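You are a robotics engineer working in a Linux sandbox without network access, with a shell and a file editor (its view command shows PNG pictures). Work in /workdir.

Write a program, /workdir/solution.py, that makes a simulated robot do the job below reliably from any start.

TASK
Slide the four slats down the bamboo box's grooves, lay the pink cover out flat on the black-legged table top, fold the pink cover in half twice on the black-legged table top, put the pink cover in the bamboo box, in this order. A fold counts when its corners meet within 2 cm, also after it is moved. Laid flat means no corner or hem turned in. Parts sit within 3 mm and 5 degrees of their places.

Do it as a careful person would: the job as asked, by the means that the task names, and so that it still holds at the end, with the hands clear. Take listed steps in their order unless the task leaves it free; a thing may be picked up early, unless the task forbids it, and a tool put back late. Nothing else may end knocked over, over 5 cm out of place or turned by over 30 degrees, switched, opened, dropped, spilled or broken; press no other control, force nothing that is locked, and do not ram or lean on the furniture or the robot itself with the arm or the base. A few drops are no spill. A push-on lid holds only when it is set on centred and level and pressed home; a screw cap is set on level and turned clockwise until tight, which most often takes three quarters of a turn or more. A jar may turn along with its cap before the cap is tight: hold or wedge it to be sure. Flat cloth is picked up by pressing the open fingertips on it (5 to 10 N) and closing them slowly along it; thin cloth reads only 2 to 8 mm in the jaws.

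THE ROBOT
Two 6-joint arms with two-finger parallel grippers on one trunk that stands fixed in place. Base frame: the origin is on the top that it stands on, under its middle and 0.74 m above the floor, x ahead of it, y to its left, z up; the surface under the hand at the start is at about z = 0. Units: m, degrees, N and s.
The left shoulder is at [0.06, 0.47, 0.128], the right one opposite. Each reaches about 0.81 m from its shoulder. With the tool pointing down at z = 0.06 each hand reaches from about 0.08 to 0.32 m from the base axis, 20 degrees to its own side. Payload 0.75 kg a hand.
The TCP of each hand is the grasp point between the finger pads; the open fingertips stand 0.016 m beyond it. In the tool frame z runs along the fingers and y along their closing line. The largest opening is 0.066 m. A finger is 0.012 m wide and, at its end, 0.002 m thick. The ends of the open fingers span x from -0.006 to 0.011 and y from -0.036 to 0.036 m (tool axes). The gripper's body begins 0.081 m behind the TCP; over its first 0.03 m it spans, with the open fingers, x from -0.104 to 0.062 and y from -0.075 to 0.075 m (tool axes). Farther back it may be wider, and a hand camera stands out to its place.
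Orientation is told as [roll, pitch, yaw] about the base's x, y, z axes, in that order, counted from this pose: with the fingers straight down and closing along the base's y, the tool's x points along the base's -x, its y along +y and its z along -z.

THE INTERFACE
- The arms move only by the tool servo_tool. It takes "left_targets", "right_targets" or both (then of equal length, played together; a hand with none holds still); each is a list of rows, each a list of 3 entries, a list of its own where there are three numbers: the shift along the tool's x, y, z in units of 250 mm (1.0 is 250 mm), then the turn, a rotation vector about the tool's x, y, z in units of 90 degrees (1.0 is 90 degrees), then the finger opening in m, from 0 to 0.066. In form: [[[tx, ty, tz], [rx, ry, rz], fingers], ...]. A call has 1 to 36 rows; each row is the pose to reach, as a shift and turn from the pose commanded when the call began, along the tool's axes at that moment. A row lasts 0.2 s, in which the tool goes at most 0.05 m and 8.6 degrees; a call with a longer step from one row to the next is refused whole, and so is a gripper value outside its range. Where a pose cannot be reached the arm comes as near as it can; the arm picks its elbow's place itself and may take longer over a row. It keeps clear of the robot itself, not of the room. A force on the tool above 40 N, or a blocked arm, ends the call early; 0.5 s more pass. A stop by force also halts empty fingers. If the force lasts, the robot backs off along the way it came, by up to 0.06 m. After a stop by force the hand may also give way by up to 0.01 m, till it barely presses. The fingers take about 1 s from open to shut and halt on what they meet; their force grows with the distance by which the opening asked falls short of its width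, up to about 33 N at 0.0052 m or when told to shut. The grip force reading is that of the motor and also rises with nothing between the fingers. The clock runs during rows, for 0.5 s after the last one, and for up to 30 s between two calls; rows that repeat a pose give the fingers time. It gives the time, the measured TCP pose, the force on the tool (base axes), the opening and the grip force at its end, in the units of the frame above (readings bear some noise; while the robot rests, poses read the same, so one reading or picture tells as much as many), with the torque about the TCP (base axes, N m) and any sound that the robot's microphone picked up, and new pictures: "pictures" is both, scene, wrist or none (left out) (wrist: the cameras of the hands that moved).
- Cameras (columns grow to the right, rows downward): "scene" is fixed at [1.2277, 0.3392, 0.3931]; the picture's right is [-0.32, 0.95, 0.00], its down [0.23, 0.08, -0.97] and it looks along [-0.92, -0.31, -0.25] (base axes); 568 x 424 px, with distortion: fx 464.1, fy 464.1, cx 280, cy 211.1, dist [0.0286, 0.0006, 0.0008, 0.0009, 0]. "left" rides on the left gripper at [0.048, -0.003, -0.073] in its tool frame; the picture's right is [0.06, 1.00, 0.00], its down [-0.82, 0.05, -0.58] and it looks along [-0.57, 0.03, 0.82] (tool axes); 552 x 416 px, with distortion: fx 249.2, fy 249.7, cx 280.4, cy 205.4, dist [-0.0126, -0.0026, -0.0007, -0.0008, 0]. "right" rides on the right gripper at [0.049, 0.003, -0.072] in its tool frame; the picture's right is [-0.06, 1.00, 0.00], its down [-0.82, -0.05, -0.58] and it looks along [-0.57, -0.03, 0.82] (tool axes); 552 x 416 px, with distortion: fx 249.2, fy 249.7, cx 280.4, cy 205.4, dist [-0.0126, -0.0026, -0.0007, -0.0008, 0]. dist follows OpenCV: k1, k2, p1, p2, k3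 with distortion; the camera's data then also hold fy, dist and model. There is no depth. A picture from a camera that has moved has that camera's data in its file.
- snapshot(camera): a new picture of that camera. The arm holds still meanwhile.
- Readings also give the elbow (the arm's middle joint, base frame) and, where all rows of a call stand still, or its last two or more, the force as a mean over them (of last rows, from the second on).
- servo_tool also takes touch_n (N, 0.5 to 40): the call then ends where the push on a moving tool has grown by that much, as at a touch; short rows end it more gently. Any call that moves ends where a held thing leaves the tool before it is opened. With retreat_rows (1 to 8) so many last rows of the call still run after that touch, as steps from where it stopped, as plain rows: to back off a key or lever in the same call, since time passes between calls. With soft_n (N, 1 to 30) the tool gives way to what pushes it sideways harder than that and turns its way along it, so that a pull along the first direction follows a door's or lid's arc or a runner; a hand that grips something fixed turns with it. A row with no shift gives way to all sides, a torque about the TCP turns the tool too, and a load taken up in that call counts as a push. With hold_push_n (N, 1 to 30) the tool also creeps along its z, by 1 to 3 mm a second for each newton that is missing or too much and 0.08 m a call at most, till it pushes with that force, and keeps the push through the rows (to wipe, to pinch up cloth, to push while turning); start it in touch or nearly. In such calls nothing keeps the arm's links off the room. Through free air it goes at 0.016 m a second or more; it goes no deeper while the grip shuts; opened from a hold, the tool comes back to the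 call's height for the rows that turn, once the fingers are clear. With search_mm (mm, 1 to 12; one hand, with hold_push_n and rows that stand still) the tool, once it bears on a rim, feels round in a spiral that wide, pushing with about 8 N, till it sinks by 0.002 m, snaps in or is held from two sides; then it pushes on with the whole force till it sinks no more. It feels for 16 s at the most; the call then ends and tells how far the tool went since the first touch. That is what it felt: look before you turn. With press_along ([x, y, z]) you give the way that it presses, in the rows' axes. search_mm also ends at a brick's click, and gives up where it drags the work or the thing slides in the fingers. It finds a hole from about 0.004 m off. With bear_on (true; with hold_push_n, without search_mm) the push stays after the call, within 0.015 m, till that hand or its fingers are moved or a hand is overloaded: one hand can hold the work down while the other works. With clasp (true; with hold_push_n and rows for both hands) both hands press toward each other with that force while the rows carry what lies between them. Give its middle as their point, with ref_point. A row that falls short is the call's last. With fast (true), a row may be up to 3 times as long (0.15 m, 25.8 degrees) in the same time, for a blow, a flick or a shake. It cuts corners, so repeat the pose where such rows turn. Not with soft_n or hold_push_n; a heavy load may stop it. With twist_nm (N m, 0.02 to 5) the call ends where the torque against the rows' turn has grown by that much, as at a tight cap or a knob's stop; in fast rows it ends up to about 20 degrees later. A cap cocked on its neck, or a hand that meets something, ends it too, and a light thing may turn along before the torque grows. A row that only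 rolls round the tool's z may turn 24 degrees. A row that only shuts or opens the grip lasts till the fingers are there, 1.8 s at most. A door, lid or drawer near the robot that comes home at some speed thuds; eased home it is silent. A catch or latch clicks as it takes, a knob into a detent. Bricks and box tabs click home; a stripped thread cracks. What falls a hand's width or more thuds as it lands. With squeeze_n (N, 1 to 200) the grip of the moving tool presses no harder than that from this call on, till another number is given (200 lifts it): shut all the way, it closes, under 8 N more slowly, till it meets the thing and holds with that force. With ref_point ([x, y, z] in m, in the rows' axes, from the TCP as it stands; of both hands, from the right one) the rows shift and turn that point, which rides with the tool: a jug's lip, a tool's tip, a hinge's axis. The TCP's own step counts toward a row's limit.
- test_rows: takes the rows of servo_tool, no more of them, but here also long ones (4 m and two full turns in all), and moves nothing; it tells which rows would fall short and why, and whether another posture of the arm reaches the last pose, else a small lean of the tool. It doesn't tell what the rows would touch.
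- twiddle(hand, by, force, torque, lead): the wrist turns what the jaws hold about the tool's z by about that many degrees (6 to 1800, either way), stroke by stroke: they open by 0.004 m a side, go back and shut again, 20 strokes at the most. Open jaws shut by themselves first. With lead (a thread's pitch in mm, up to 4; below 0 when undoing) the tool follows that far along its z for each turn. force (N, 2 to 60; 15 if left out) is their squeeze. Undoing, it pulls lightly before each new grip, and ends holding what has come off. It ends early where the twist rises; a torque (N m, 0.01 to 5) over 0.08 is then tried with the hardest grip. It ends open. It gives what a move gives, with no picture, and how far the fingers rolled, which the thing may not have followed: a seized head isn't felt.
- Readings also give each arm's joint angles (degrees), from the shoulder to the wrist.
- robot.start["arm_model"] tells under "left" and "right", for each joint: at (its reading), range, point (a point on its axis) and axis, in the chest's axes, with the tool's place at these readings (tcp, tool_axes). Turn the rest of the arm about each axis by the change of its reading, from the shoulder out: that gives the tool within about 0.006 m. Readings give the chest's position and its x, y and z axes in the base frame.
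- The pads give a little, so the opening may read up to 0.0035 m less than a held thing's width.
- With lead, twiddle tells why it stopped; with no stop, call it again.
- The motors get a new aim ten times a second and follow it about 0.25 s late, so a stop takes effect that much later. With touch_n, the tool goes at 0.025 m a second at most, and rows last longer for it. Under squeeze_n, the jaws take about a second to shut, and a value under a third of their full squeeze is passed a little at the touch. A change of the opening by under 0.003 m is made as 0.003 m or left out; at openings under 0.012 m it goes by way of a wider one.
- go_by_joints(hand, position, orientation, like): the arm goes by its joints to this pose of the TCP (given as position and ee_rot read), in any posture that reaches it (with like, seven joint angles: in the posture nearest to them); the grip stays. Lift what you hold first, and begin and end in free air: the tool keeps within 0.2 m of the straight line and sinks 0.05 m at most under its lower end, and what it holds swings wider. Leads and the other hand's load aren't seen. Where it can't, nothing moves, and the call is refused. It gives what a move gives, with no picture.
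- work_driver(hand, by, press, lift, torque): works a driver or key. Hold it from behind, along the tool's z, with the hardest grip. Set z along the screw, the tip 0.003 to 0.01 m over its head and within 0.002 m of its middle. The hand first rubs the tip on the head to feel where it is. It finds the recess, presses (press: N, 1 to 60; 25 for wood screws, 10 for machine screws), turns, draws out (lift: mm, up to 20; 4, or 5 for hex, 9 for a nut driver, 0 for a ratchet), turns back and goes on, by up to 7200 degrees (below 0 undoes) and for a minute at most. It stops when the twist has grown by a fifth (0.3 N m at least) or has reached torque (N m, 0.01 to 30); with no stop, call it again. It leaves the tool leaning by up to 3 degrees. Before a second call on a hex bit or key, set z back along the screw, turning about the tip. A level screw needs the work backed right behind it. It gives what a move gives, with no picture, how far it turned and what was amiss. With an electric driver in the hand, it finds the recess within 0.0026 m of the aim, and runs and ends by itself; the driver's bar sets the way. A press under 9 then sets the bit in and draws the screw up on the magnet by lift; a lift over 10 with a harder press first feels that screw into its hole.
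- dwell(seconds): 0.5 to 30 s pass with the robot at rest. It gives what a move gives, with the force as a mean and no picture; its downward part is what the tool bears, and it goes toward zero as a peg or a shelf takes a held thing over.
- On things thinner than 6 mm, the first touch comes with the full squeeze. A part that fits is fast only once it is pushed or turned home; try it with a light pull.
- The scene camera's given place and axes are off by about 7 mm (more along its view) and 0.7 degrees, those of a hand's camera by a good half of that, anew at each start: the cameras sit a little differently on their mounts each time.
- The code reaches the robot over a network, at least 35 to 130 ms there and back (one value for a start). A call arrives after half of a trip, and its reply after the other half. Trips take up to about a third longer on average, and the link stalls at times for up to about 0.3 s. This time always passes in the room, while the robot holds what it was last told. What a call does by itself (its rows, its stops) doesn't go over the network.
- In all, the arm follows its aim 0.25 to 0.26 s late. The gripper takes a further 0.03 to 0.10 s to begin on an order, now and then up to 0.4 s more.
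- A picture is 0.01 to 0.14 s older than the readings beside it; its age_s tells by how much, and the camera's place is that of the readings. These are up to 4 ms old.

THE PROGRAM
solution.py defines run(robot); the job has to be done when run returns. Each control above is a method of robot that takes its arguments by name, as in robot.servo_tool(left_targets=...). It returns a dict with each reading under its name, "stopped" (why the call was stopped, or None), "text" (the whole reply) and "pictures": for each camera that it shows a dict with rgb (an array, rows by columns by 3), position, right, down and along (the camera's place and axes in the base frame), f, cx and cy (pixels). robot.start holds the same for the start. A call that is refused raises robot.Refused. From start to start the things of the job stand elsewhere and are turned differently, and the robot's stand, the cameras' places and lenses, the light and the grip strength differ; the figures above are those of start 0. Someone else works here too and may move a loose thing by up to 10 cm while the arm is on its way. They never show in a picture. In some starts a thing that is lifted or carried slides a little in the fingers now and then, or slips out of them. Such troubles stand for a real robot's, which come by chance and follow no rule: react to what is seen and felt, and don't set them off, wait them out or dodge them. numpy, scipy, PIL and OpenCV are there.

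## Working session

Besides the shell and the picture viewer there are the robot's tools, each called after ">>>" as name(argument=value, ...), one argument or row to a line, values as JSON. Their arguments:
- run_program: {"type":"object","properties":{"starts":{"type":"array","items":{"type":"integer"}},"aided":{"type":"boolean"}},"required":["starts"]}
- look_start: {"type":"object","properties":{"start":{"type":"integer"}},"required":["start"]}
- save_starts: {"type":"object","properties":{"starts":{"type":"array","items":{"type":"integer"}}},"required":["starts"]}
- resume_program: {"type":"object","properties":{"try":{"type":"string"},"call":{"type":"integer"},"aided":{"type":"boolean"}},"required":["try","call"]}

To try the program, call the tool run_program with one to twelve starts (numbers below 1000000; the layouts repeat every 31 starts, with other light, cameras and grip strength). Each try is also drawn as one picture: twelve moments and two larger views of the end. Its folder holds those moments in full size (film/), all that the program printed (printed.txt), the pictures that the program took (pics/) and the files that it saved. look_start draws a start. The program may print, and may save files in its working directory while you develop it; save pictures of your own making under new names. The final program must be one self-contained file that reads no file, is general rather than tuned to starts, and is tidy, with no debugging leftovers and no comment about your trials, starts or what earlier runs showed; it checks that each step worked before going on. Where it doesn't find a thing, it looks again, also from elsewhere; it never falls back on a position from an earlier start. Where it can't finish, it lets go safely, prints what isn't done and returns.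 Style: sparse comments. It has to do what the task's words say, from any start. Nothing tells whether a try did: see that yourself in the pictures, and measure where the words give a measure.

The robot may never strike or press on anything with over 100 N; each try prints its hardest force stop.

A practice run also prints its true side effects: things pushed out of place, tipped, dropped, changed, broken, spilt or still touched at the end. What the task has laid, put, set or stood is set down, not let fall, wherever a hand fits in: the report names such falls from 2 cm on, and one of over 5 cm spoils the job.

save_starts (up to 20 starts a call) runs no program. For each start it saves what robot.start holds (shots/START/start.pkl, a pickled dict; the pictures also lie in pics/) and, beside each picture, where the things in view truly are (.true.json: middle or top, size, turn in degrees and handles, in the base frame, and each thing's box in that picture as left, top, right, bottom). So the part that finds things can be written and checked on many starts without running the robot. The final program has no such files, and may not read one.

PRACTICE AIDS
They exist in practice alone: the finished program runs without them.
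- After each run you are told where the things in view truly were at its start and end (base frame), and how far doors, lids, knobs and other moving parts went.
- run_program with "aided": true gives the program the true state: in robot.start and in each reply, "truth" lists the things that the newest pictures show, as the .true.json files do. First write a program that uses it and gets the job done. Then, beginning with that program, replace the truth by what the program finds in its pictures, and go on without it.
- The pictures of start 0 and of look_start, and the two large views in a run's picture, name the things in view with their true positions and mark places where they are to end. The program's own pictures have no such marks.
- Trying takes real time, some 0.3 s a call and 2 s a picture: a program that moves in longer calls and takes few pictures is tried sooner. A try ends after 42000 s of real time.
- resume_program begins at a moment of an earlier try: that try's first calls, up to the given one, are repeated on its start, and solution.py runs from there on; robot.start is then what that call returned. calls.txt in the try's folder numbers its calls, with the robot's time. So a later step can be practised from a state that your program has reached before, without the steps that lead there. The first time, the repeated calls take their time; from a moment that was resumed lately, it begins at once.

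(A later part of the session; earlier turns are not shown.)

```bash
cd /workdir; cat src/10_geom.py src/20_robot.py src/50_sight.py
```

```text
"""Builds the bamboo box from its four slats, then spreads, folds and stows the pink cover."""
import itertools
import math

import cv2
import numpy as np

OPEN = 0.066
TIP = 0.016
DOWN = np.diag([-1.0, 1.0, -1.0])
UP = np.array([0.0, 0.0, 1.0])


class Failed(Exception):
    """The job can't be finished."""


class Slipped(Exception):
    """What was carried has left the hand."""


# ---------------------------------------------------------------- geometry

def rot(v):
    return cv2.Rodrigues(np.asarray(v, float))[0]


def rotvec(R):
    w = np.array([R[2, 1] - R[1, 2], R[0, 2] - R[2, 0], R[1, 0] - R[0, 1]]) / 2
    sin, cos = np.linalg.norm(w), (np.trace(R) - 1) / 2
    if sin > 1e-6:
        return w * math.atan2(sin, cos) / sin
    return w if cos > 0 else cv2.Rodrigues(np.ascontiguousarray(R))[0].ravel()


def pose(p=(0, 0, 0), R=None):
    T = np.eye(4)
    T[:3, 3] = p
    if R is not None:
        T[:3, :3] = R
    return T


def shift(x=0.0, y=0.0, z=0.0):
    return pose((x, y, z))


def turn(roll=0.0, pitch=0.0, yaw=0.0):
    r, p, y = np.radians([roll, pitch, yaw])
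    return pose(R=rot([0, 0, y]) @ rot([0, p, 0]) @ rot([r, 0, 0]))


def tool(p, yaw=0.0, pitch=0.0, roll=0.0):
    return pose(p, turn(roll, pitch, yaw)[:3, :3] @ DOWN)


def inv(T):
    return pose(-T[:3, :3].T @ T[:3, 3], T[:3, :3].T)


def nudge(v):
    return pose(v[:3], rot(v[3:]))


def gap(A, B):
    """The shift and turn from pose A to pose B, in A's axes."""
    D = inv(A) @ B
    return np.r_[D[:3, 3], rotvec(D[:3, :3])]


def carry(T, points):
    return np.asarray(points, float) @ T[:3, :3].T + T[:3, 3]


def skew(v):
    return np.array([[0, -v[2], v[1]], [v[2], 0, -v[0]], [-v[1], v[0], 0]])


def adjoint(T):
    R = T[:3, :3]
    return np.block([[R, skew(T[:3, 3]) @ R], [np.zeros((3, 3)), R]])


def spread(mm, degrees):
    return np.diag(np.r_[np.ones(3) * mm / 1000, np.radians(np.ones(3) * degrees)] ** 2)


def unit(v):
    return np.asarray(v, float) / (np.linalg.norm(v) + 1e-12)


def flat(p):
    return np.array([p[0], p[1], 0.0])


def heading(v):
    return math.degrees(math.atan2(v[1], v[0]))


def wrap(degrees, period=360.0):
    return (degrees + period / 2) % period - period / 2


def on_table(T):
    return shift(T[0, 3], T[1, 3]) @ turn(yaw=heading(T[:3, 0]))


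# ---------------------------------------------------------------- arms

class Arm:
    """Kinematics of one arm, with its calibration and an estimate of the pose last commanded."""
    UPPER, FORE, HAND = np.array([0.06, 0.0, 0.3]), 0.3, 0.2
    LOW = np.radians([-172, -100, 20, -170, 8, -171])
    HIGH = np.radians([172, 68, 168, 170, 122, 171])

    def __init__(self, name, start):
        self.name = name
        self.shoulder = np.add(start['arm_model'][name]['point'][1], start['chest position'])
        self.side = math.copysign(1, self.shoulder[1])
        self.rest = tool((0.3, 0.38 * self.side, 0.24))
        self.offsets, self.base, self.mount = np.zeros((3, 6))
        self.lean = np.zeros(6)
        self.update(start)
        self.opening = min(OPEN, self.width + 0.001)
        self.aim = self.command(self.q, self.lean)
        self.goal = self.pose
        self.lens = inv(self.read) @ camera_pose(start['pictures'][name])

    def update(self, reply):
        self.read = pose(reply[self.name + '_position'], turn(*reply[self.name + '_ee_rot'])[:3, :3] @ DOWN)
        self.q = self.solve(self.read)
        self.width = reply[self.name + '_gripper_width']
        self.force = np.array(reply[self.name + '_wrist_force'])

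    def chain(self, q):
        R1 = rot([0, 0, q[0]])
        R2 = R1 @ rot([0, q[1], 0])
        R3 = R1 @ rot([0, q[1] + q[2], 0])
        R4 = R3 @ rot([0, 0, q[3]])
        R5 = R4 @ rot([0, q[4], 0])
        elbow = self.shoulder + R2 @ self.UPPER
        wrist = elbow + self.FORE * R3[:, 2]
        T = pose(wrist + self.HAND * R5[:, 2], R5 @ rot([0, 0, q[5]]))
        axes = np.array([UP, R1[:, 1], R1[:, 1], R3[:, 2], R4[:, 1], R5[:, 2]])
        points = np.array([self.shoulder, self.shoulder, elbow, wrist, wrist, wrist])
        return T, np.vstack([np.cross(axes, T[:3, 3] - points).T, axes.T])

    def solve(self, T):
        w = T[:3, 3] - self.HAND * T[:3, 2] - self.shoulder
        a, b, d = np.linalg.norm(self.UPPER), self.FORE, np.linalg.norm(w)
        swing, line = math.atan2(w[1], w[0]), math.atan2(math.hypot(w[0], w[1]), w[2])
        upper = line - math.acos(np.clip((a * a + d * d - b * b) / (2 * a * d), -1, 1))
        fore = line + math.acos(np.clip((b * b + d * d - a * a) / (2 * b * d), -1, 1))
        lift = upper - math.atan2(self.UPPER[0], self.UPPER[2])
        W = (rot([0, 0, swing]) @ rot([0, fore, 0])).T @ T[:3, :3]
        return np.array([swing, lift, fore - lift, math.atan2(W[1, 2], W[0, 2]),
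                         math.acos(np.clip(W[2, 2], -1, 1)), math.atan2(W[2, 1], -W[2, 0])])

    @property
    def stand(self):
        return pose(self.shoulder) @ nudge(self.base) @ pose(-self.shoulder)

    def true_pose(self, q):
        return self.stand @ self.chain(q + self.offsets)[0]

    def joints_for(self, T):
        return self.solve(inv(self.stand) @ T) - self.offsets

    @property
    def pose(self):
        return self.true_pose(self.q)

    def margin(self, T):
        """Degrees that the nearest joint has left at this pose."""
        q = self.joints_for(T)
        return math.degrees(min((q - self.LOW).min(), (self.HIGH - q).min()))

    def command(self, q, lean):
        """The pose to command so that the soft, sticky joints come to rest at q."""
        reach = -self.chain(q)[1][2, 1]
        sag, play = [0, -3.0 * reach, 0, 0, 0, 0], np.array([0.17, 0.45 + 1.1 * abs(reach), 0.5, 0.2, 0.26, 0.23])
        return self.chain(q + np.radians(sag + play * lean))[0]

    def between(self, A, B):
        """Poses from A to B as a function of 0..1, rolling the way that the last joint allows."""
        axis = np.cross(A[:3, 2], B[:3, 2])
        swing = unit(axis) * math.atan2(np.linalg.norm(axis), A[:3, 2] @ B[:3, 2])
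        rest = (rot(swing) @ A[:3, :3]).T @ B[:3, :3]
        roll = math.atan2(rest[1, 0], rest[0, 0])

        def at(s, roll):
            return pose(A[:3, 3] + s * (B[:3, 3] - A[:3, 3]), rot(s * swing) @ A[:3, :3] @ rot([0, 0, s * roll]))

        last = [self.joints_for(at(s, roll))[5] for s in np.linspace(0, 1, 9)]
        if np.abs(np.diff(last)).max() > math.pi:
            roll -= 2 * math.pi * round((np.unwrap(last)[-1] - last[-1]) / (2 * math.pi))
        return (lambda s: at(s, roll)), math.degrees(math.hypot(np.linalg.norm(swing), roll))


class Rig:
    """Moves both arms along paths given as true poses, and takes pictures."""

    def __init__(self, robot):
        self.robot = robot
        self.left, self.right = Arm('left', robot.start), Arm('right', robot.start)
        self.arms = [self.left, self.right]
        self.stopped = None

    def other(self, arm):
        return self.right if arm is self.left else self.left

    def move(self, paths, grip=None, step=0.035, spin=7.0, hold=0, trust=0.5, slack=1.0, **options):
        """paths: arm -> pose or poses. trust: how far the readings correct the aim. slack: share of friction made up."""
        paths = {a: (p if isinstance(p, list) else [p]) for a, p in paths.items()}
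        tracks = {a: [] for a in paths}
        for i in range(max(map(len, paths.values()))):
            legs, count = {}, 1
            for a, path in paths.items():
                A, B = (tracks[a][-1] if i else a.goal), path[min(i, len(path) - 1)]
                legs[a], angle = a.between(A, B)
                count = max(count, math.ceil(np.linalg.norm(B[:3, 3] - A[:3, 3]) / step), math.ceil(angle / spin))
            for a in paths:
                tracks[a] += [legs[a](k / count) for k in range(1, count + 1)]
        plans = {}
        for a, track in tracks.items():
            q, lean, plans[a] = a.q, a.lean, []
            openings = grip.get(a) if isinstance(grip, dict) else grip
            openings = np.atleast_1d(a.opening if openings is None else openings)
            for k in range(max(len(track) + hold, len(openings))):
                T = track[min(k, len(track) - 1)]
                new = a.joints_for(T)
                lean = np.clip(lean + (new - q) / np.radians(0.06), -1, 1)
                q = new
                plans[a].append((a.command(q, slack * lean), openings[min(k, len(openings) - 1)], lean, T))
        return self.play(plans, trust, options)

    def play(self, plans, trust, options):
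        rows = {a: [] for a in plans}
        for k in range(max(map(len, plans.values()))):
            now = {a: plan[min(k, len(plan) - 1)] for a, plan in plans.items()}
            before = {a: rows[a][-1][0] if k else a.aim for a in plans}
            steps = {a: gap(before[a], now[a][0]) for a in plans}
            count = max(math.ceil(max(np.linalg.norm(v[:3]) / 0.049, np.linalg.norm(v[3:]) / 0.147, 1))
                        for v in steps.values())
            for a in plans:
                rows[a] += [(before[a] @ nudge(steps[a] * j / count), *now[a][1:]) for j in range(1, count + 1)]
        total = len(next(iter(rows.values())))
        size = 1
        first = 0
        while first < total:
            size = min(36, total - first)
            for a in plans:
                turned = np.cumsum([np.linalg.norm(gap(p[0], r[0])[3:]) for p, r in
                                    zip([(a.aim,)] + rows[a][first:], rows[a][first:first + size])])
                size = min(size, int((turned < 2.8).sum()))
            targets = {}
            for a in plans:
                moves = [(gap(a.aim, r[0]), r[1]) for r in rows[a][first:first + size]]
                targets[a.name + '_targets'] = [[(v[:3] / 0.25).tolist(), (v[3:] / (math.pi / 2)).tolist(),
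                                                 float(np.clip(g, 0, OPEN))] for v, g in moves]
            reply = self.robot.servo_tool(**targets, **options)
            first += size
            self.stopped = reply['stopped'] or ('out of reach' if 'out of reach' in reply['text'] else None)
            for a in self.arms:
                a.update(reply)
            for a in plans:
                a.aim, a.opening, a.lean, a.goal = rows[a][first - 1]
                if self.stopped or 'hold_push_n' in options:
                    a.lean, a.goal = np.zeros(6), a.pose
                    a.aim = a.command(a.q, a.lean)
                elif first == total:
                    a.aim = a.aim @ nudge(trust * gap(a.aim, a.command(a.q, a.lean)))
            log('  move', reply['time'], size, self.stopped, *[(a.name[0], r1(a.pose[:3, 3] * 1e3), r1((a.pose - a.goal)[:3, 3] * 1e3), r1(np.degrees(gap(a.goal, a.pose)[3:])), a.width, r1(a.force)) for a in plans])  #D
            if self.stopped:
                log('  STOP', [l for l in reply['text'].split('\n') if not l.startswith(('left_', 'right_', 'time', 'chest')) and 'allow a turn' not in l])  #D
                return False
        return True

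    def settle(self, goals, within=0.001, lever=0.1, tries=6):
        """Corrects in free air till each hand is this close to its goal."""
        for _ in range(tries):
            errors = {a: gap(T, a.pose) for a, T in goals.items()}
            far = {a: goals[a] for a, e in errors.items()
                   if max(np.linalg.norm(e[:3]), lever * np.linalg.norm(e[3:])) > within}
            if not far:
                return True
            for a in far:
                a.aim = a.command(a.q, 0.6 * a.lean)
            if not self.move(far, hold=1, trust=1.0, slack=0.6):
                return False
        return False

    def grip(self, openings, **options):
        plans = {a: [(a.aim, g, a.lean, a.goal) for g in np.atleast_1d(gs)] for a, gs in openings.items()}
        return self.play(plans, 0.0, options)

    def let_go(self):
        """Opens both hands and draws them back and up."""
        self.grip({a: min(OPEN, max(a.opening, a.width + 0.025)) for a in self.arms})
        for a in self.arms:
            T = a.pose @ shift(z=-0.04 * (a.pose[2, 3] < 0.2))
            self.move({a: [T, shift(z=max(0, 0.2 - T[2, 3])) @ T]}, step=0.02)

    def park(self):
        self.let_go()
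        self.move({a: a.rest for a in self.arms})

    def look(self, arm):
        return View(self.robot.snapshot(camera=arm.name)['pictures'][arm.name], arm)


# ---------------------------------------------------------------- the cover in pictures

SIDE, HEM, EMPTY = 0.376, 0.011, 0.0022


def tints(view, dark=0.45):
    """Per pixel, how much bluer than the wood it is and how much paler than the cover's pink."""
    colour = np.log(view.image + 8)
    red, blue = colour[..., 0] - colour[..., 1], colour[..., 2] - colour[..., 1]
    lit = view.image[..., 0] > dark * np.median(view.image[..., 0][view.hidden < 0.5])
    clear = lit & (view.hidden < 0.5)
    wood = clear & (np.abs(blue - np.percentile(blue[clear], 25)) < 0.06)
    blue = (blue - np.median(blue[wood])) * lit
    pink = clear & (blue > 0.14) & (red > np.median(red[wood]) + 0.02)
    pale = (np.median(red[pink]) if pink.sum() > 200 else 1.0) - red
    return np.dstack([blue, pale]).astype(np.float32)


def largest(mask, weights):
    """The connected part of a mask that holds the most weight, with its holes filled."""
    count, labels = cv2.connectedComponents(mask.astype(np.uint8), connectivity=4)
    best = np.bincount(labels.ravel(), (weights * mask).ravel(), count).argmax()
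    contours, _ = cv2.findContours(((labels == best) & (mask > 0)).astype(np.uint8), cv2.RETR_EXTERNAL, cv2.CHAIN_APPROX_NONE)
    return cv2.drawContours(np.zeros(mask.shape, np.uint8), contours, -1, 1, -1)


def bends(P, span):
    """Degrees by which a closed line turns left at each point, taken over this many points each way."""
    before, after = P - np.roll(P, span, 0), np.roll(P, -span, 0) - P
    return np.degrees(np.arctan2(np.cross(before, after)[:, 2], (before * after).sum(1)))


def corner_gap(view, out, z):
    """How far apart the layers' corners lie that show from right above; they point along out."""
    tint = cv2.GaussianBlur(tints(view, 0.2), (0, 0), 0.7)
    cloth = (tint[..., 0] > 0.14) & (view.hidden < 0.5)
    pink = cv2.morphologyEx((cloth & (tint[..., 1] < 0.11)).astype(np.uint8), cv2.MORPH_OPEN, disc(3))

    def rim(mask):
        contour = max(cv2.findContours(largest(mask, pink), cv2.RETR_EXTERNAL, cv2.CHAIN_APPROX_NONE)[0], key=len)
        return view.ground(contour[:, 0], z)

    face, P = rim(pink), rim(cv2.morphologyEx(cloth.astype(np.uint8), cv2.MORPH_OPEN, disc(1)))
    top = face[(face @ out).argmax()] + 1.55 * HEM * out
    bend, chord = bends(P, 5), np.roll(P, -5, 0) - np.roll(P, 5, 0)
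    sharp = (bend > 45) & (bend >= np.max([np.roll(bend, k) for k in range(-4, 5)], 0))
    sharp &= np.abs(chord @ out) < 0.5 * np.linalg.norm(chord, axis=1)
    corners = np.vstack([top, P[sharp & (np.linalg.norm(P - top, axis=1) < 0.05)]])
    gap_seen(view, P, face, corners)  #D
    return np.linalg.norm(corners[:, None] - corners, axis=2).max()


class Cover:
    """The cover from above, pieced together from several views as if it lay at height z."""
    CELL, STEP, ORIGIN, SIZE = 0.00125, 0.0025, np.array([-0.05, -0.62, 0.0]), (600, 880)

    def __init__(self, views, z):
        self.z, cells = z, np.dstack([*np.indices(self.SIZE), np.zeros(self.SIZE)])
        points = self.ORIGIN + self.CELL * cells + z * UP
        nearest, tint = np.full(self.SIZE, np.inf), np.zeros((*self.SIZE, 2), np.float32)
        for view in views:
            uv, distance = view.pixels(points), np.linalg.norm(points - view.T[:3, 3], axis=2)
            better = view.inside(uv) & (sample(view.hidden, uv) < 0.01) & (distance < nearest)
            nearest[better], tint[better] = distance[better], sample(tints(view), uv)[better]
        cloth = tint[..., 0] > 0.12
        self.pink = cv2.morphologyEx((cloth & (tint[..., 1] < 0.11)).astype(np.uint8), cv2.MORPH_OPEN, disc(2))
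        self.white = (cloth & (tint[..., 1] >= 0.11)).astype(np.uint8)
        cloth = cv2.morphologyEx(cloth * cv2.dilate(self.pink, disc(24)), cv2.MORPH_OPEN, disc(1))
        self.mask = largest(cv2.morphologyEx(cloth, cv2.MORPH_CLOSE, disc(2)), self.pink)
        self.area = self.mask.sum() * self.CELL ** 2
        self.found = (self.mask & self.pink).sum() * self.CELL ** 2 > 0.004
        if self.found:
            self.outline, self.top = self.trace(self.mask), largest(self.pink, self.mask)
            self.middle = self.ORIGIN + self.CELL * cells[self.mask > 0].mean(0)
            self.inward = np.cross(UP, np.roll(self.outline, -4, 0) - np.roll(self.outline, 4, 0))
            self.inward /= np.linalg.norm(self.inward, axis=1, keepdims=True) + 1e-9
            self.hem = sum(self.read(self.white, self.outline + k * self.inward) for k in (0.003, 0.005, 0.007, 0.009)) > 1.5
            self.unseen = self.read(np.isinf(nearest), self.outline - 0.005 * self.inward) > 0.5

    def read(self, image, points):
        cells = (np.reshape(points, (1, -1, 3)) - self.ORIGIN) / self.CELL
        return sample(image.astype(np.float32), cells[..., 1::-1])[0]

    def trace(self, mask):
        """Evenly spaced points round a mask, counterclockwise."""
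        contour = max(cv2.findContours(mask, cv2.RETR_EXTERNAL, cv2.CHAIN_APPROX_NONE)[0], key=len)[:, 0, ::-1]
        P = self.ORIGIN + self.CELL * np.c_[contour, np.zeros(len(contour))]
        P = sum(np.roll(P, k, 0) for k in range(-2, 3)) / 5
        P = P[::int(np.sign(np.cross(P, np.roll(P, -1, 0))[:, 2].sum()))]
        s = np.r_[0, np.cumsum(np.linalg.norm(np.diff(P, axis=0), axis=1))]
        return np.column_stack([np.interp(np.arange(0, s[-1], self.STEP), s, p) for p in P.T])

    def run(self, start, first, last):
        """Indices of the outline from first to last metres past a start."""
        return (start + np.arange(round(min(first, last) / self.STEP), round(max(first, last) / self.STEP) + 1)) % len(self.outline)

    def tips(self):
        """The outline's convex bends, as index -> degrees."""
        bend = bends(self.outline, 10)
        return {i: bend[i] for i in np.flatnonzero(bend > 45) if bend[self.run(i, -0.03, 0.03)].argmax() == 12}

    def line(self, indices):
        """A point on this piece of the outline and its inward normal."""
        P = self.outline[indices]
        along = np.linalg.svd(P - P.mean(0))[2][0]
        return P.mean(0), np.cross(UP, along * np.sign(along @ (P[-1] - P[0])))

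    def corners(self, outline=None):
        """Near left, near right, far right and far left corner of the oblong that holds all layers."""
        P = self.outline if outline is None else outline
        yaw = wrap(cv2.minAreaRect(1000 * self.outline[:, :2].astype(np.float32))[2], 90)
        corners = []
        for k in range(4):
            F = turn(yaw=yaw + 90 * k + 90)
            local = carry(inv(F), P)
            near = local[np.linalg.norm(local - local[local.sum(1).argmax()], axis=1) < 0.045]
            corners.append(carry(F, np.percentile(near, 90, axis=0)))
        return np.array(corners)

    def is_oblong(self):
        c = self.corners()
        return self.area > 0.9 * np.cross(c[2] - c[0], c[3] - c[1])[2] / 2

    def face(self):
        """The corners of the top layer's pink, inside its hem."""
        return self.corners(self.trace(self.top))

    def rim(self, point, inward):
        """The outermost place of the outline in line with this point."""
        d = self.outline - point
        d = d[(np.abs(d @ np.cross(UP, inward)) < 0.012) & (np.abs(d @ inward) < 0.03)]
        return point + inward * ((d @ inward).min() + 0.001 if len(d) else 0.0)
```

```bash
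cd /workdir; cat src/35_survey.py src/38_stray.py dev/hook.py dev/fs.py dev/mv.py
```

```text
# ---------------------------------------------------------------- finding the box and the rack

def vantage(target, yaw, pitch, distance, roll=0.0):
    """The pose from which a hand's camera has the target just clear of the fingertips."""
    T = tool((0, 0, 0), yaw, pitch, roll)
    return pose(target - carry(T, np.array([0.048, 0, -0.073]) + distance * np.array([-0.375, 0, 0.927]))) @ T


class Site:
    """Where the box and the rack stand and what they hold."""
    PERIOD = {'box': 90, 'rack': 180}

    def __init__(self, rig):
        self.rig = rig
        self.places, self.nearest, self.fits = {}, {}, []
        self.walls, self.slots = [], [0, 1, 2, 3]

    def shape(self, name):
        return box_shape(self.walls) if name == 'box' else rack_shape(self.slots)

    def find(self):
        rig = self.rig
        for x, y, yaw in ((0.32, 0.3, 0), (0.32, 0.2, 20), (0.32, 0.35, -30), (0.45, 0.33, 0), (0.25, 0.45, 0), (0.22, 0.2, 40)):
            rig.move({a: vantage((x, y * a.side, 0), yaw * a.side, 12, 0.36) for a in rig.arms}, grip=OPEN, hold=2)
            for arm in rig.arms:
                if arm in self.nearest.values():
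                    continue
                view = rig.look(arm)
                fits = {n: search(view, self.shape(n), p, 8, 4) for n, p in self.PERIOD.items() if n not in self.places}
                log('find', {n: (round(float(f.score), 2), f.count, len(f.shape.P)) for n, f in fits.items()})  #D
                name = max(fits, key=lambda n: fits[n].quality)
                if fits[name].score > 0.7 and fits[name].quality > 0.55:
                    self.places[name], self.nearest[name] = on_table(fits[name].T), arm
                    self.fits.append((name, fits[name]))
            if len(self.places) == 2:
                return calibrate(rig.arms, self.fits, self.places)
        raise Failed('the %s was not found' % ' and the '.join(n for n in self.PERIOD if n not in self.places))

    def lessons(self, arm, name):
        return sum(fit.view.arm is arm and key.startswith(name) for key, fit in self.fits)

    def learn(self, arm, name, mm, degrees):
        """Adds one picture of a thing to the calibration."""
        view, T, shape = self.rig.look(arm), self.places[name], self.shape(name)
        known = self.lessons(arm, name) > 1
        fit = best_fit(view, shape, T, view.doubt(T, mm, degrees if known else 1.5 * degrees), tries=25)
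        if fit.score < 0.6:
            found = search(view, shape, self.PERIOD[name], mm, degrees, T)
            if found.score > 0.7 and found.quality > 0.5:
                fit = found
                if np.linalg.norm(gap(T, fit.T)[:3]) > (0.025 if known else 0.06):
                    earlier = '%s %d' % (name, len(self.places))
                    self.fits = [(earlier if key == name else key, f) for key, f in self.fits]
                    self.places[earlier], self.places[name] = T, on_table(fit.T)
        e = gap(view.hand, T @ inv(fit.T) @ view.hand)  #D
        log('learn', arm.name, name, round(fit.score, 2), fit.count, r1(e[:3] * 1e3), np.round(np.degrees(e[3:]), 2))  #D
        if fit.score > (0.64 if known else 0.68) and fit.quality > 0.45:
            self.fits.append((name, fit))
            calibrate(self.rig.arms, self.fits, self.places)

    def sight(self, arm, name, slat=None):
        """Fits a thing in a new picture, past a slat at this pose, and follows it if it has been moved."""
        view, T, shape = self.rig.look(arm), self.places[name], self.shape(name)
        if slat is not None:
            corners = carry(inv(T) @ slat, CUBE * SLAT)
            shape.blocks.append([corners.min(0), corners.max(0)])
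        fit = best_fit(view, shape, T, view.doubt(T, 2, 0.5) + spread((3, 3, 0), (0, 0, 1.2)), 0.72, 6)
        if fit.score < 0.55 or fit.count < 120:
            found = search(view, shape, self.PERIOD[name], 2, 0.6, T)
            log('search', name, round(fit.score, 2), fit.count, round(found.score, 2), found.count, r1(gap(T, found.T)[:3] * 1e3))  #D
            if found.score > max(0.55, fit.score + 0.1) and found.count > 120:
                fit = found
        e = gap(self.places[name], fit.T)  #D
        log('sight', arm.name, name, round(fit.score, 2), fit.count, round(fit.quality, 2), r1(e[:3] * 1e3), np.round(np.degrees(e[3:]), 2))  #D
        show(name, draw(fit))  #D
        if fit.score > 0.45 and fit.count > 120:
            self.places[name] = on_table(fit.T)
        return fit

    def survey(self):
        """Views both things from many sides, which calibrates the arms against the table and each other."""
        rig = self.rig
        self.find()
        tour = ((0, 0, 0, 0.3), (25, 15, -15, 0.3), (70, 10, 0, 0.28), (90, 0, 15, 0.26), (20, 22, 22, 0.27),
                (-60, 5, 0, 0.3), (-15, -15, -15, 0.26))
        for k, (yaw, pitch, roll, distance) in enumerate(2 * tour):
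            goals = {arm: vantage(self.places[name][:3, 3], yaw * arm.side, pitch, distance, roll * arm.side)
                     for name, arm in self.nearest.items() if k < len(tour) or self.lessons(arm, name) < 6}
            goals = {a: T for a, T in goals.items() if a.margin(T) > 3}
            if goals:
                rig.move(goals, hold=2)
            for name, arm in self.nearest.items():
                if arm in goals:
                    self.learn(arm, name, 5, 2)
        rig.move({a: a.rest for a in rig.arms})
        for name, other in self.nearest.items():
            arm = rig.other(other)
            for x, yaw, pitch in ((0.32, -90, -30), (0.22, -65, -25), (0.36, -110, -20), (0.28, -80, -35), (0.34, -100, -28)):
                if self.lessons(arm, name) < 3:
                    rig.move({arm: tool((x, 0.02 * arm.side, 0.22), yaw * arm.side, pitch)}, hold=2)
                    self.learn(arm, name, 14, 1.2)
            rig.move({arm: arm.rest})
        for k, (name, fit) in enumerate(self.fits):
            again = Fit(fit.view, fit.shape, self.places[name], fit.view.doubt(self.places[name], 2, 0.5))
            self.fits[k] = name, max(fit, again, key=lambda f: f.score)
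        calibrate(rig.arms, self.fits, self.places)
        log('chi', [round(f.chi) for n, f in self.fits])  #D
        for a in rig.arms: log(a.name, r1(np.degrees(a.offsets)), r1(a.base[:3] * 1e3), np.round(np.degrees(a.base[3:]), 2), r1(a.mount[:3] * 1e3), np.round(np.degrees(a.mount[3:]), 2))  #D
        for n, T in self.places.items(): log(n, r1(T[:2, 3] * 1e3), round(heading(T[:3, 0]), 2))  #D


# ---------------------------------------------------------------- a slat that has fallen

def slat_evidence(view, site):
    """Per pixel +1 where it has a slat's colour, -1 where it has another, 0 where nothing can be told."""
    R, G, B = np.log(cv2.GaussianBlur(view.image, (0, 0), 0.8) + 4).transpose(2, 0, 1)
    red, yellow, hue = R - G - 0.27 * (G - B), G - B, np.degrees(np.arctan2(G - B, R - G))
    uv = np.indices((view.width, view.height)).T.reshape(-1, 2)
    ground, above = (view.ground(uv, z).reshape(view.height, view.width, 3) for z in (0, 0.07))
    table, around = ((np.abs(p[..., :2] - [0.3, -0.05]) < [0.38, 0.58]).all(2) for p in (ground, above))
    table &= (view.hidden < 0.5) & (yellow > 0.15) & (yellow < 0.6)
    for name in site.PERIOD:
        table &= np.abs(carry(inv(site.places[name]), ground)[..., :2]).max(2) > 0.15
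    if table.sum() < 500:
        return np.zeros_like(red)
    redder = np.median(hue[table]) - hue
    slat = ((red > np.percentile(red[table], 40) + 0.065) | (redder > 7) & (R - B > 0.25)) & (redder < 28)
    slat = cv2.morphologyEx(slat.astype(np.uint8), cv2.MORPH_OPEN, disc(1))
    unknown = np.maximum(np.maximum(view.hidden, ~around), 0.8 * (redder > 28) * (R > G))
    corners = CUBE * (SLAT + 0.006)
    for T in [site.places['box'] @ wall_pose(k) for k in site.walls] + [site.places['rack'] @ slot_pose(k) for k in site.slots]:
        if carry(inv(view.T) @ T, corners)[:, 2].min() > 0.02:
            cv2.fillConvexPoly(unknown, cv2.convexHull(view.pixels(carry(T, corners)).astype(np.int32)), 1)
    return ((2.0 * slat - 1) * (1 - unknown)).astype(np.float32)


class Stray:
    """The pose of a loose slat whose silhouette best fills what these views show in its colour."""

    def __init__(self, views, site):
        self.views, self.maps = views, [cv2.GaussianBlur(slat_evidence(v, site), (0, 0), 1) for v in views]
        rng = np.random.default_rng(0)
        k = np.arange(160)
        self.spots = np.c_[(k + 0.5) / 160 - 0.5, 0 * k, (k * 0.618034) % 1 - 0.5] * SLAT
        blobs = [v.ground(np.argwhere(cv2.erode(m, disc(1)) > 0.5)[:, ::-1], 0.02) for v, m in zip(views, self.maps) if m.max() > 0.99]
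        blobs = np.vstack(blobs + [np.zeros((1, 3))])
        n = 6000
        guesses = np.c_[blobs[rng.integers(len(blobs), size=n), :2], rng.uniform(0.003, 0.06, n),
                        rng.uniform(0, 180, n), rng.normal(0, 7, n), rng.uniform(0, 180, n)]
        for scale in np.geomspace(1, 0.04, 14):
            guesses = guesses[np.argsort(-self.rate(guesses)[0])[:40]]
            guesses = np.vstack([guesses, np.repeat(guesses, 15, 0) + scale * rng.normal(size=(600, 6)) * [0.015, 0.015, 0.01, 20, 5, 8]])
        best = guesses[:10].mean(0) if np.ptp(guesses[:10, 3:], axis=0).max() < 20 else guesses[0]
        self.T = pose(best[:3]) @ turn(*best[3:])
        self.support = self.rate(best[None])[1][:, 0]

    def rate(self, guesses):
        """For rows of x, y, z, roll, pitch, yaw: the evidence that each covers, and its mean in each view."""
        roll, pitch, yaw = np.radians(guesses[:, 3:]).T
        along = np.c_[np.cos(yaw) * np.cos(pitch), np.sin(yaw) * np.cos(pitch), -np.sin(pitch)]
        level = np.c_[-np.sin(yaw), np.cos(yaw), 0 * yaw]
        normal = np.cos(roll)[:, None] * level + np.sin(roll)[:, None] * np.cross(along, level)
        across = np.cross(along, normal)
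        points = guesses[:, None, :3] + self.spots[:, :1] * along[:, None] + self.spots[:, 2:] * across[:, None]
        total, means = 0, []
        for view, evidence in zip(self.views, self.maps):
            ray = points - view.T[:3, 3]
            size = (np.abs(ray @ normal[..., None]) + SLAT[1] / SLAT[2] * np.abs(ray @ across[..., None]))[..., 0]
            found = sample(evidence, view.pixels(points), cv2.BORDER_CONSTANT)
            total = total + (found * size / np.linalg.norm(ray, axis=2) ** 3).mean(1)
            means.append(found.mean(1))
        lowest = points[..., 2].min(1)
        return total - 100 * np.maximum(0.001 - lowest, 0) - 100 * np.maximum(lowest - 0.066, 0), np.array(means)


import pickle as _pk, time as _tm
_LOG = []; _DBG = []
def r1(v): return [round(float(x), 1) for x in np.ravel(v)]
def log(*a):
    _DBG.append(' '.join(str(x) for x in a))
def show(name, im):
    cv2.imwrite(f'd_{len(_LOG):03d}_{name}.png', im)
def draw(fit, k=1):
    v = fit.view
    im = cv2.resize(v.rgb[..., ::-1], None, fx=k, fy=k, interpolation=cv2.INTER_CUBIC)
    ok = fit.shape.visible(carry(inv(fit.T), v.T[:3, 3]))
    for u in v.pixels(carry(fit.T, fit.shape.P[ok])): cv2.circle(im, tuple(int(round(x)) for x in (u + .5) * k - .5), 0 if k < 3 else 1, (255, 255, 0), -1)
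    return im
def truth(name):
    for kind, kw, rep in _LOG[::-1]:
        t = [x for x in rep.get('truth', []) if x['name'] == name and 'top' not in x]
        if t or rep.get('pictures'): return t
    return []
class _Rec:
    def __init__(s, robot):
        s.r = robot; s.start = robot.start; s.Refused = robot.Refused; _LOG.append(('start', {}, dict(robot.start)))
    def __getattr__(s, n):
        def f(**kw):
            rep = getattr(s.r, n)(**kw); _LOG.append((n, kw, dict(rep)))
            if n == 'snapshot': log('  snap', len(_LOG) - 1, kw['camera'])
            return rep
        return f
_run = run
def run(robot):
    t0 = _tm.time()
    try: _run(_Rec(robot))
    except Exception:
        import traceback; log(traceback.format_exc()); print(traceback.format_exc()[-120:])
    finally:
        log('real time', round(_tm.time() - t0), 'cpu', round(_tm.process_time()))
        open('dbg.txt', 'w').write('\n'.join(_DBG) + '\n')
        for n, kw, rep in _LOG:
            if rep.get('pictures'): rep['pictures'] = {c: dict(p, rgb=cv2.imencode('.png', np.asarray(p['rgb']))[1]) for c, p in rep['pictures'].items()}
        _pk.dump(_LOG, open('log.pkl', 'wb'))
_MARKS = {}
_BASE = globals().get('_BASE', 0)
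def mark(name, rig, site, **extra):
    arms = {a.name: dict(a.__dict__) for a in rig.arms}
    _MARKS[name] = dict(call=_BASE + len(_LOG) - 1, arms=arms, places=dict(site.places), walls=list(site.walls), slots=list(site.slots),
                        nearest={n: a.name for n, a in site.nearest.items()}, extra=extra)
    log('MARK', name, _MARKS[name]['call'])
    _pk.dump(_MARKS, open('marks.pkl', 'wb'))
def restore(robot, st):
    rig = Rig.__new__(Rig); rig.robot = robot; rig.stopped = None
    for n, d in st['arms'].items():
        a = Arm.__new__(Arm); a.__dict__.update(d); a.rest = tool((0.3, 0.38 * a.side, 0.24)); setattr(rig, n, a)
    rig.arms = [rig.left, rig.right]
    site = Site(rig); site.places = dict(st['places']); site.walls = list(st['walls']); site.slots = list(st['slots'])
    site.nearest = {n: getattr(rig, a) for n, a in st['nearest'].items()}
    return rig, site
def cloth_truth(tag=''):
    t = truth('pink cover')
    if t:
        log('TRUE', tag, (np.array(t[0]['own_corners']) * 1e3).round().astype(int).tolist(), t[0]['lies_open'], t[0]['top_z'], {k: v for k, v in t[0].items() if k not in ('name', 'centre', 'corners', 'own_corners', 'lies_open', 'top_z', 'box')})
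        return np.array(t[0]['own_corners'])
def film(rig, tag, cams=('scene',)):
    for c in cams[::-1]:
        p = rig.robot.snapshot(camera=c)['pictures'][c]
        show(tag + '_' + c, np.asarray(p['rgb'])[..., 2::-1])
    return cloth_truth(tag)
def peek(rig, tag, cams=('scene',)):
    return film(rig, tag, cams)
def top_view(cover, views, z=0.005, box=(0.06, 0.56, -0.31, 0.21), res=0.00125):
    X, Y = np.meshgrid(np.arange(box[0], box[1], res), np.arange(box[2], box[3], res), indexing='ij')
    G = np.stack([X, Y, 0 * X + z], -1); im = np.zeros(G.shape, np.uint8); near = np.full(X.shape, np.inf)
    for v in views:
        uv, d = v.pixels(G), np.linalg.norm(G - v.T[:3, 3], axis=2)
        ok = v.inside(uv) & (sample(v.hidden, uv) < 0.01) & (d < near)
        near[ok] = d[ok]; im[ok] = sample(v.rgb, uv)[ok][:, ::-1]
    px = lambda p: (int(round((p[1] - box[2]) / res)), int(round((p[0] - box[0]) / res)))
    for p, h in zip(cover.outline[::2], cover.hem[::2]): cv2.circle(im, px(p), 0, (0, 160, 0) if h else (0, 0, 255), -1)
    return im, px
def seen(tag, cover, views, cloth):
    im, px = top_view(cover, views, cover.z, *([(0.06, 0.56, -0.62, -0.1)] if tag == 'end' else [])); c = cover.corners()
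    if tag == 'fold1' and np.linalg.norm(c[0] - c[1]) < np.linalg.norm(c[1] - c[2]): tag = 'turned'
    t = cloth_truth(tag)
    log('SEEN', tag, len(views), (cover.corners()[:, :2] * 1e3).round().astype(int).tolist(), (cover.face()[:, :2] * 1e3).round().astype(int).tolist())
    if t is not None:
        for p in t: cv2.circle(im, px(p), 3, (255, 0, 0), 1)
    show('top_' + tag, im[::-1, ::-1].copy())
    keep(tag, views, t, cloth)
    mark(tag, cloth.rig, cloth.site, lane=cloth.lane)
def stray_seen(S, rig, site):
    out = []
    for v, m in zip(S.views, S.maps):
        im = v.rgb[..., ::-1].copy(); im[m > 0.5] = im[m > 0.5] // 2 + [0, 100, 0]; im[np.abs(m) < 0.05] //= 2
        for u in v.pixels(carry(S.T, slat_shape(v, S.T).P)): cv2.circle(im, tuple(u.round().astype(int).tolist()), 1, (255, 255, 0), -1)
        out.append(im[:300, 60:500])
    show('stray', np.hstack(out[:4]))
    ts = sorted(truth('side slat'), key=lambda t: np.linalg.norm(S.T[:3, 3] - t['centre']))[:1]
    log('CLOSE', S.support.round(2), r1(S.T[:3, 3] * 1e3), [(r1((S.T[:3, 3] - t['centre']) * 1e3), round(wrap(heading(S.T[:3, 0]) - t['yaw'], 180), 1), round(abs(wrap(math.degrees(math.acos(S.T[2, 2])), 180))), round(abs(wrap(t['tilt'], 180)))) for t in ts])
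    mark('stray%d' % len(_MARKS), rig, site)
def keep(tag, views, t, cloth, **more):
    vs = [dict(png=cv2.imencode('.png', v.rgb)[1], T=v.T, K=v.K, dist=v.dist, hidden=cv2.imencode('.png', v.hidden.astype(np.uint8))[1]) for v in views]
    _pk.dump(dict(tag=tag, views=vs, truth=t, box=cloth.site.places['box'], **more), open(f'k_{len(_LOG):04d}_{tag}.pkl', 'wb'))
def unkeep(f):
    d = _pk.load(open(f, 'rb')); out = []
    for x in d['views']:
        v = View.__new__(View); v.rgb = cv2.imdecode(x['png'], 1); v.T, v.K, v.dist = x['T'], x['K'], x['dist']
        v.hidden = cv2.imdecode(x['hidden'], 0).astype(np.float32); v.image = cv2.GaussianBlur(v.rgb.astype(np.float32), (0, 0), 0.7)
        v.height, v.width = v.rgb.shape[:2]; out.append(v)
    d['views'] = out
    return d
def truth_now():
    t = truth('pink cover')
    return np.array(t[0]['own_corners']) if t else None
def gap_seen(view, P, face, corners):
    im = cv2.resize(view.rgb[..., ::-1], None, fx=2, fy=2, interpolation=cv2.INTER_CUBIC); px = lambda p: tuple(((view.pixels(p) + .5) * 2).round().astype(int).tolist())
    for p in np.vstack([P[::3], face[::3]]): cv2.circle(im, px(p), 0, (0, 160, 0), -1)
    for p in corners: cv2.circle(im, px(p), 5, (0, 0, 255), 1)
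    t = truth_now()
    if t is not None:
        for p in t: cv2.circle(im, px(p), 2, (255, 0, 0), -1)
    g = np.linalg.norm(corners[:, None] - corners, axis=2).max()
    log('GAP', round(g * 1e3, 1), r1((corners[1:] - corners[0])[:, :2] * 1e3))
    globals()['_GAPIM'] = cv2.getRectSubPix(im, (220, 220), tuple(map(float, px(corners[0]))))
    if _LOG: show('gap', _GAPIM)
"""fs.py RUNPREFIX [q]: per cycle, fold offsets by truth (layers ordered bottom..top) with the estimates"""
import sys,glob,re,ast,numpy as np,itertools
np.set_printoptions(precision=1,suppress=True,linewidth=200)
A={}
for d in sorted([x for p in sys.argv[1].split(',') for x in glob.glob(f'/workdir/runs/{p}*')],key=lambda d:(d.split('/')[-1][:3],int(d.split('start')[1]))):
    out=[]; o=None; name=d.split('/')[-1].replace('start',''); lines=[]; lays=''; var=''
    for l in open(d+'/dbg.txt'):
        l=l.replace('np.float64','')
        if l.startswith('FETCH'): lays+='f'
        if l.startswith('LAID'): lays+='L'
        if l.startswith('SLIPPED'): out.append('SLIP')
        if l.startswith('VARIANT'): var=l.split()[1]
        if l.startswith('  STOP') and 'passed its limit' in l: out.append('STOP')
        if l.startswith('FOLDED'): e=ast.literal_eval(l[l.index('['):]); out.append('~%d,%d %d,%d'%tuple(np.round(e))); A.setdefault('est'+l[7],[]).append(e)
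        if l.startswith('GAP'): out.append('~'+l.split()[1])
        m=re.match(r'TRUE (\S+) (\[\[.*\]\]) (\S+)',l)
        if not m: continue
        tag,c=m[1],np.array(ast.literal_eval(m[2]))
        if tag.startswith('flat'):
            m=c.mean(0); o=np.argsort([(np.degrees(np.arctan2(*(p-m)[1::-1]))-90)%360 for p in c])
            if any('|' in x for x in out): lines.append(out); out=[]
        elif o is None: continue
        elif tag=='fold1':
            c=c[o]; u=(c[0]-c[1])[:2]/np.linalg.norm((c[0]-c[1])[:2]); R=np.array([[u[1],-u[0]],u]); e=np.r_[R@(c[3]-c[0])[:2],R@(c[2]-c[1])[:2]]
            out.append(var+' '+lays+' | 1: L%d,%d R%d,%d'%tuple(e.round())); lays=''; A.setdefault('1 '+var,[]).append(e)
        elif tag=='turned': c=c[o]; e=np.r_[(c[3]-c[0])[:2],(c[2]-c[1])[:2]]; A.setdefault('t',[]).append(e)
        elif tag in('fold2','end'):
            c=c[o][[0,3,2,1]]; e=c[1:]-c[0]; sp=max(np.linalg.norm((a-b)[:2]) for a,b in itertools.combinations(c,2))
            out.append(f'| {tag[0] if tag!="fold2" else 2}: '+' '.join('%d,%d'%tuple(x[:2]) for x in e)+f' [{sp:.0f}]'); A.setdefault(tag+' '+var,[]).append(np.r_[e[:,:2].ravel(),sp])
    if len(sys.argv)<3:
        for x in lines+[out+[lays]]: print(name,' '.join(x))
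for k,v in sorted(A.items()):
    v=np.array(v); med=np.median(v,0); print(k,len(v),'med',med,'sd',np.sqrt(np.minimum((v-med)**2,15**2).mean(0)))
import glob,re,ast,numpy as np,sys
np.set_printoptions(precision=1,suppress=True,linewidth=200)
A={}
for d in sorted(glob.glob(f'runs/{sys.argv[1]}*')):
    for l in open(d+'/dbg.txt'):
        m=re.match(r'TRUE (\S+) (\[\[.*\]\])',l)
        if not m: continue
        k=re.sub(r'flat\d+','flat',m[1]); c=np.array(ast.literal_eval(m[2]),float)
        if k=='flat': mm=c.mean(0); o=np.argsort([(np.degrees(np.arctan2(*(p-mm)[1::-1]))-90)%360 for p in c]); base=c[o[:2]]; idx=o[:2]
        elif k=='turned': idx=o[[0,3]]; base=c[idx]
        elif k[:-1] in('bit','apex','down','fold'): A.setdefault(k,[]).append((c[idx]-base)[:,:2].ravel())
for k,v in A.items(): print(k,np.mean(v,0),np.std(v,0))
```

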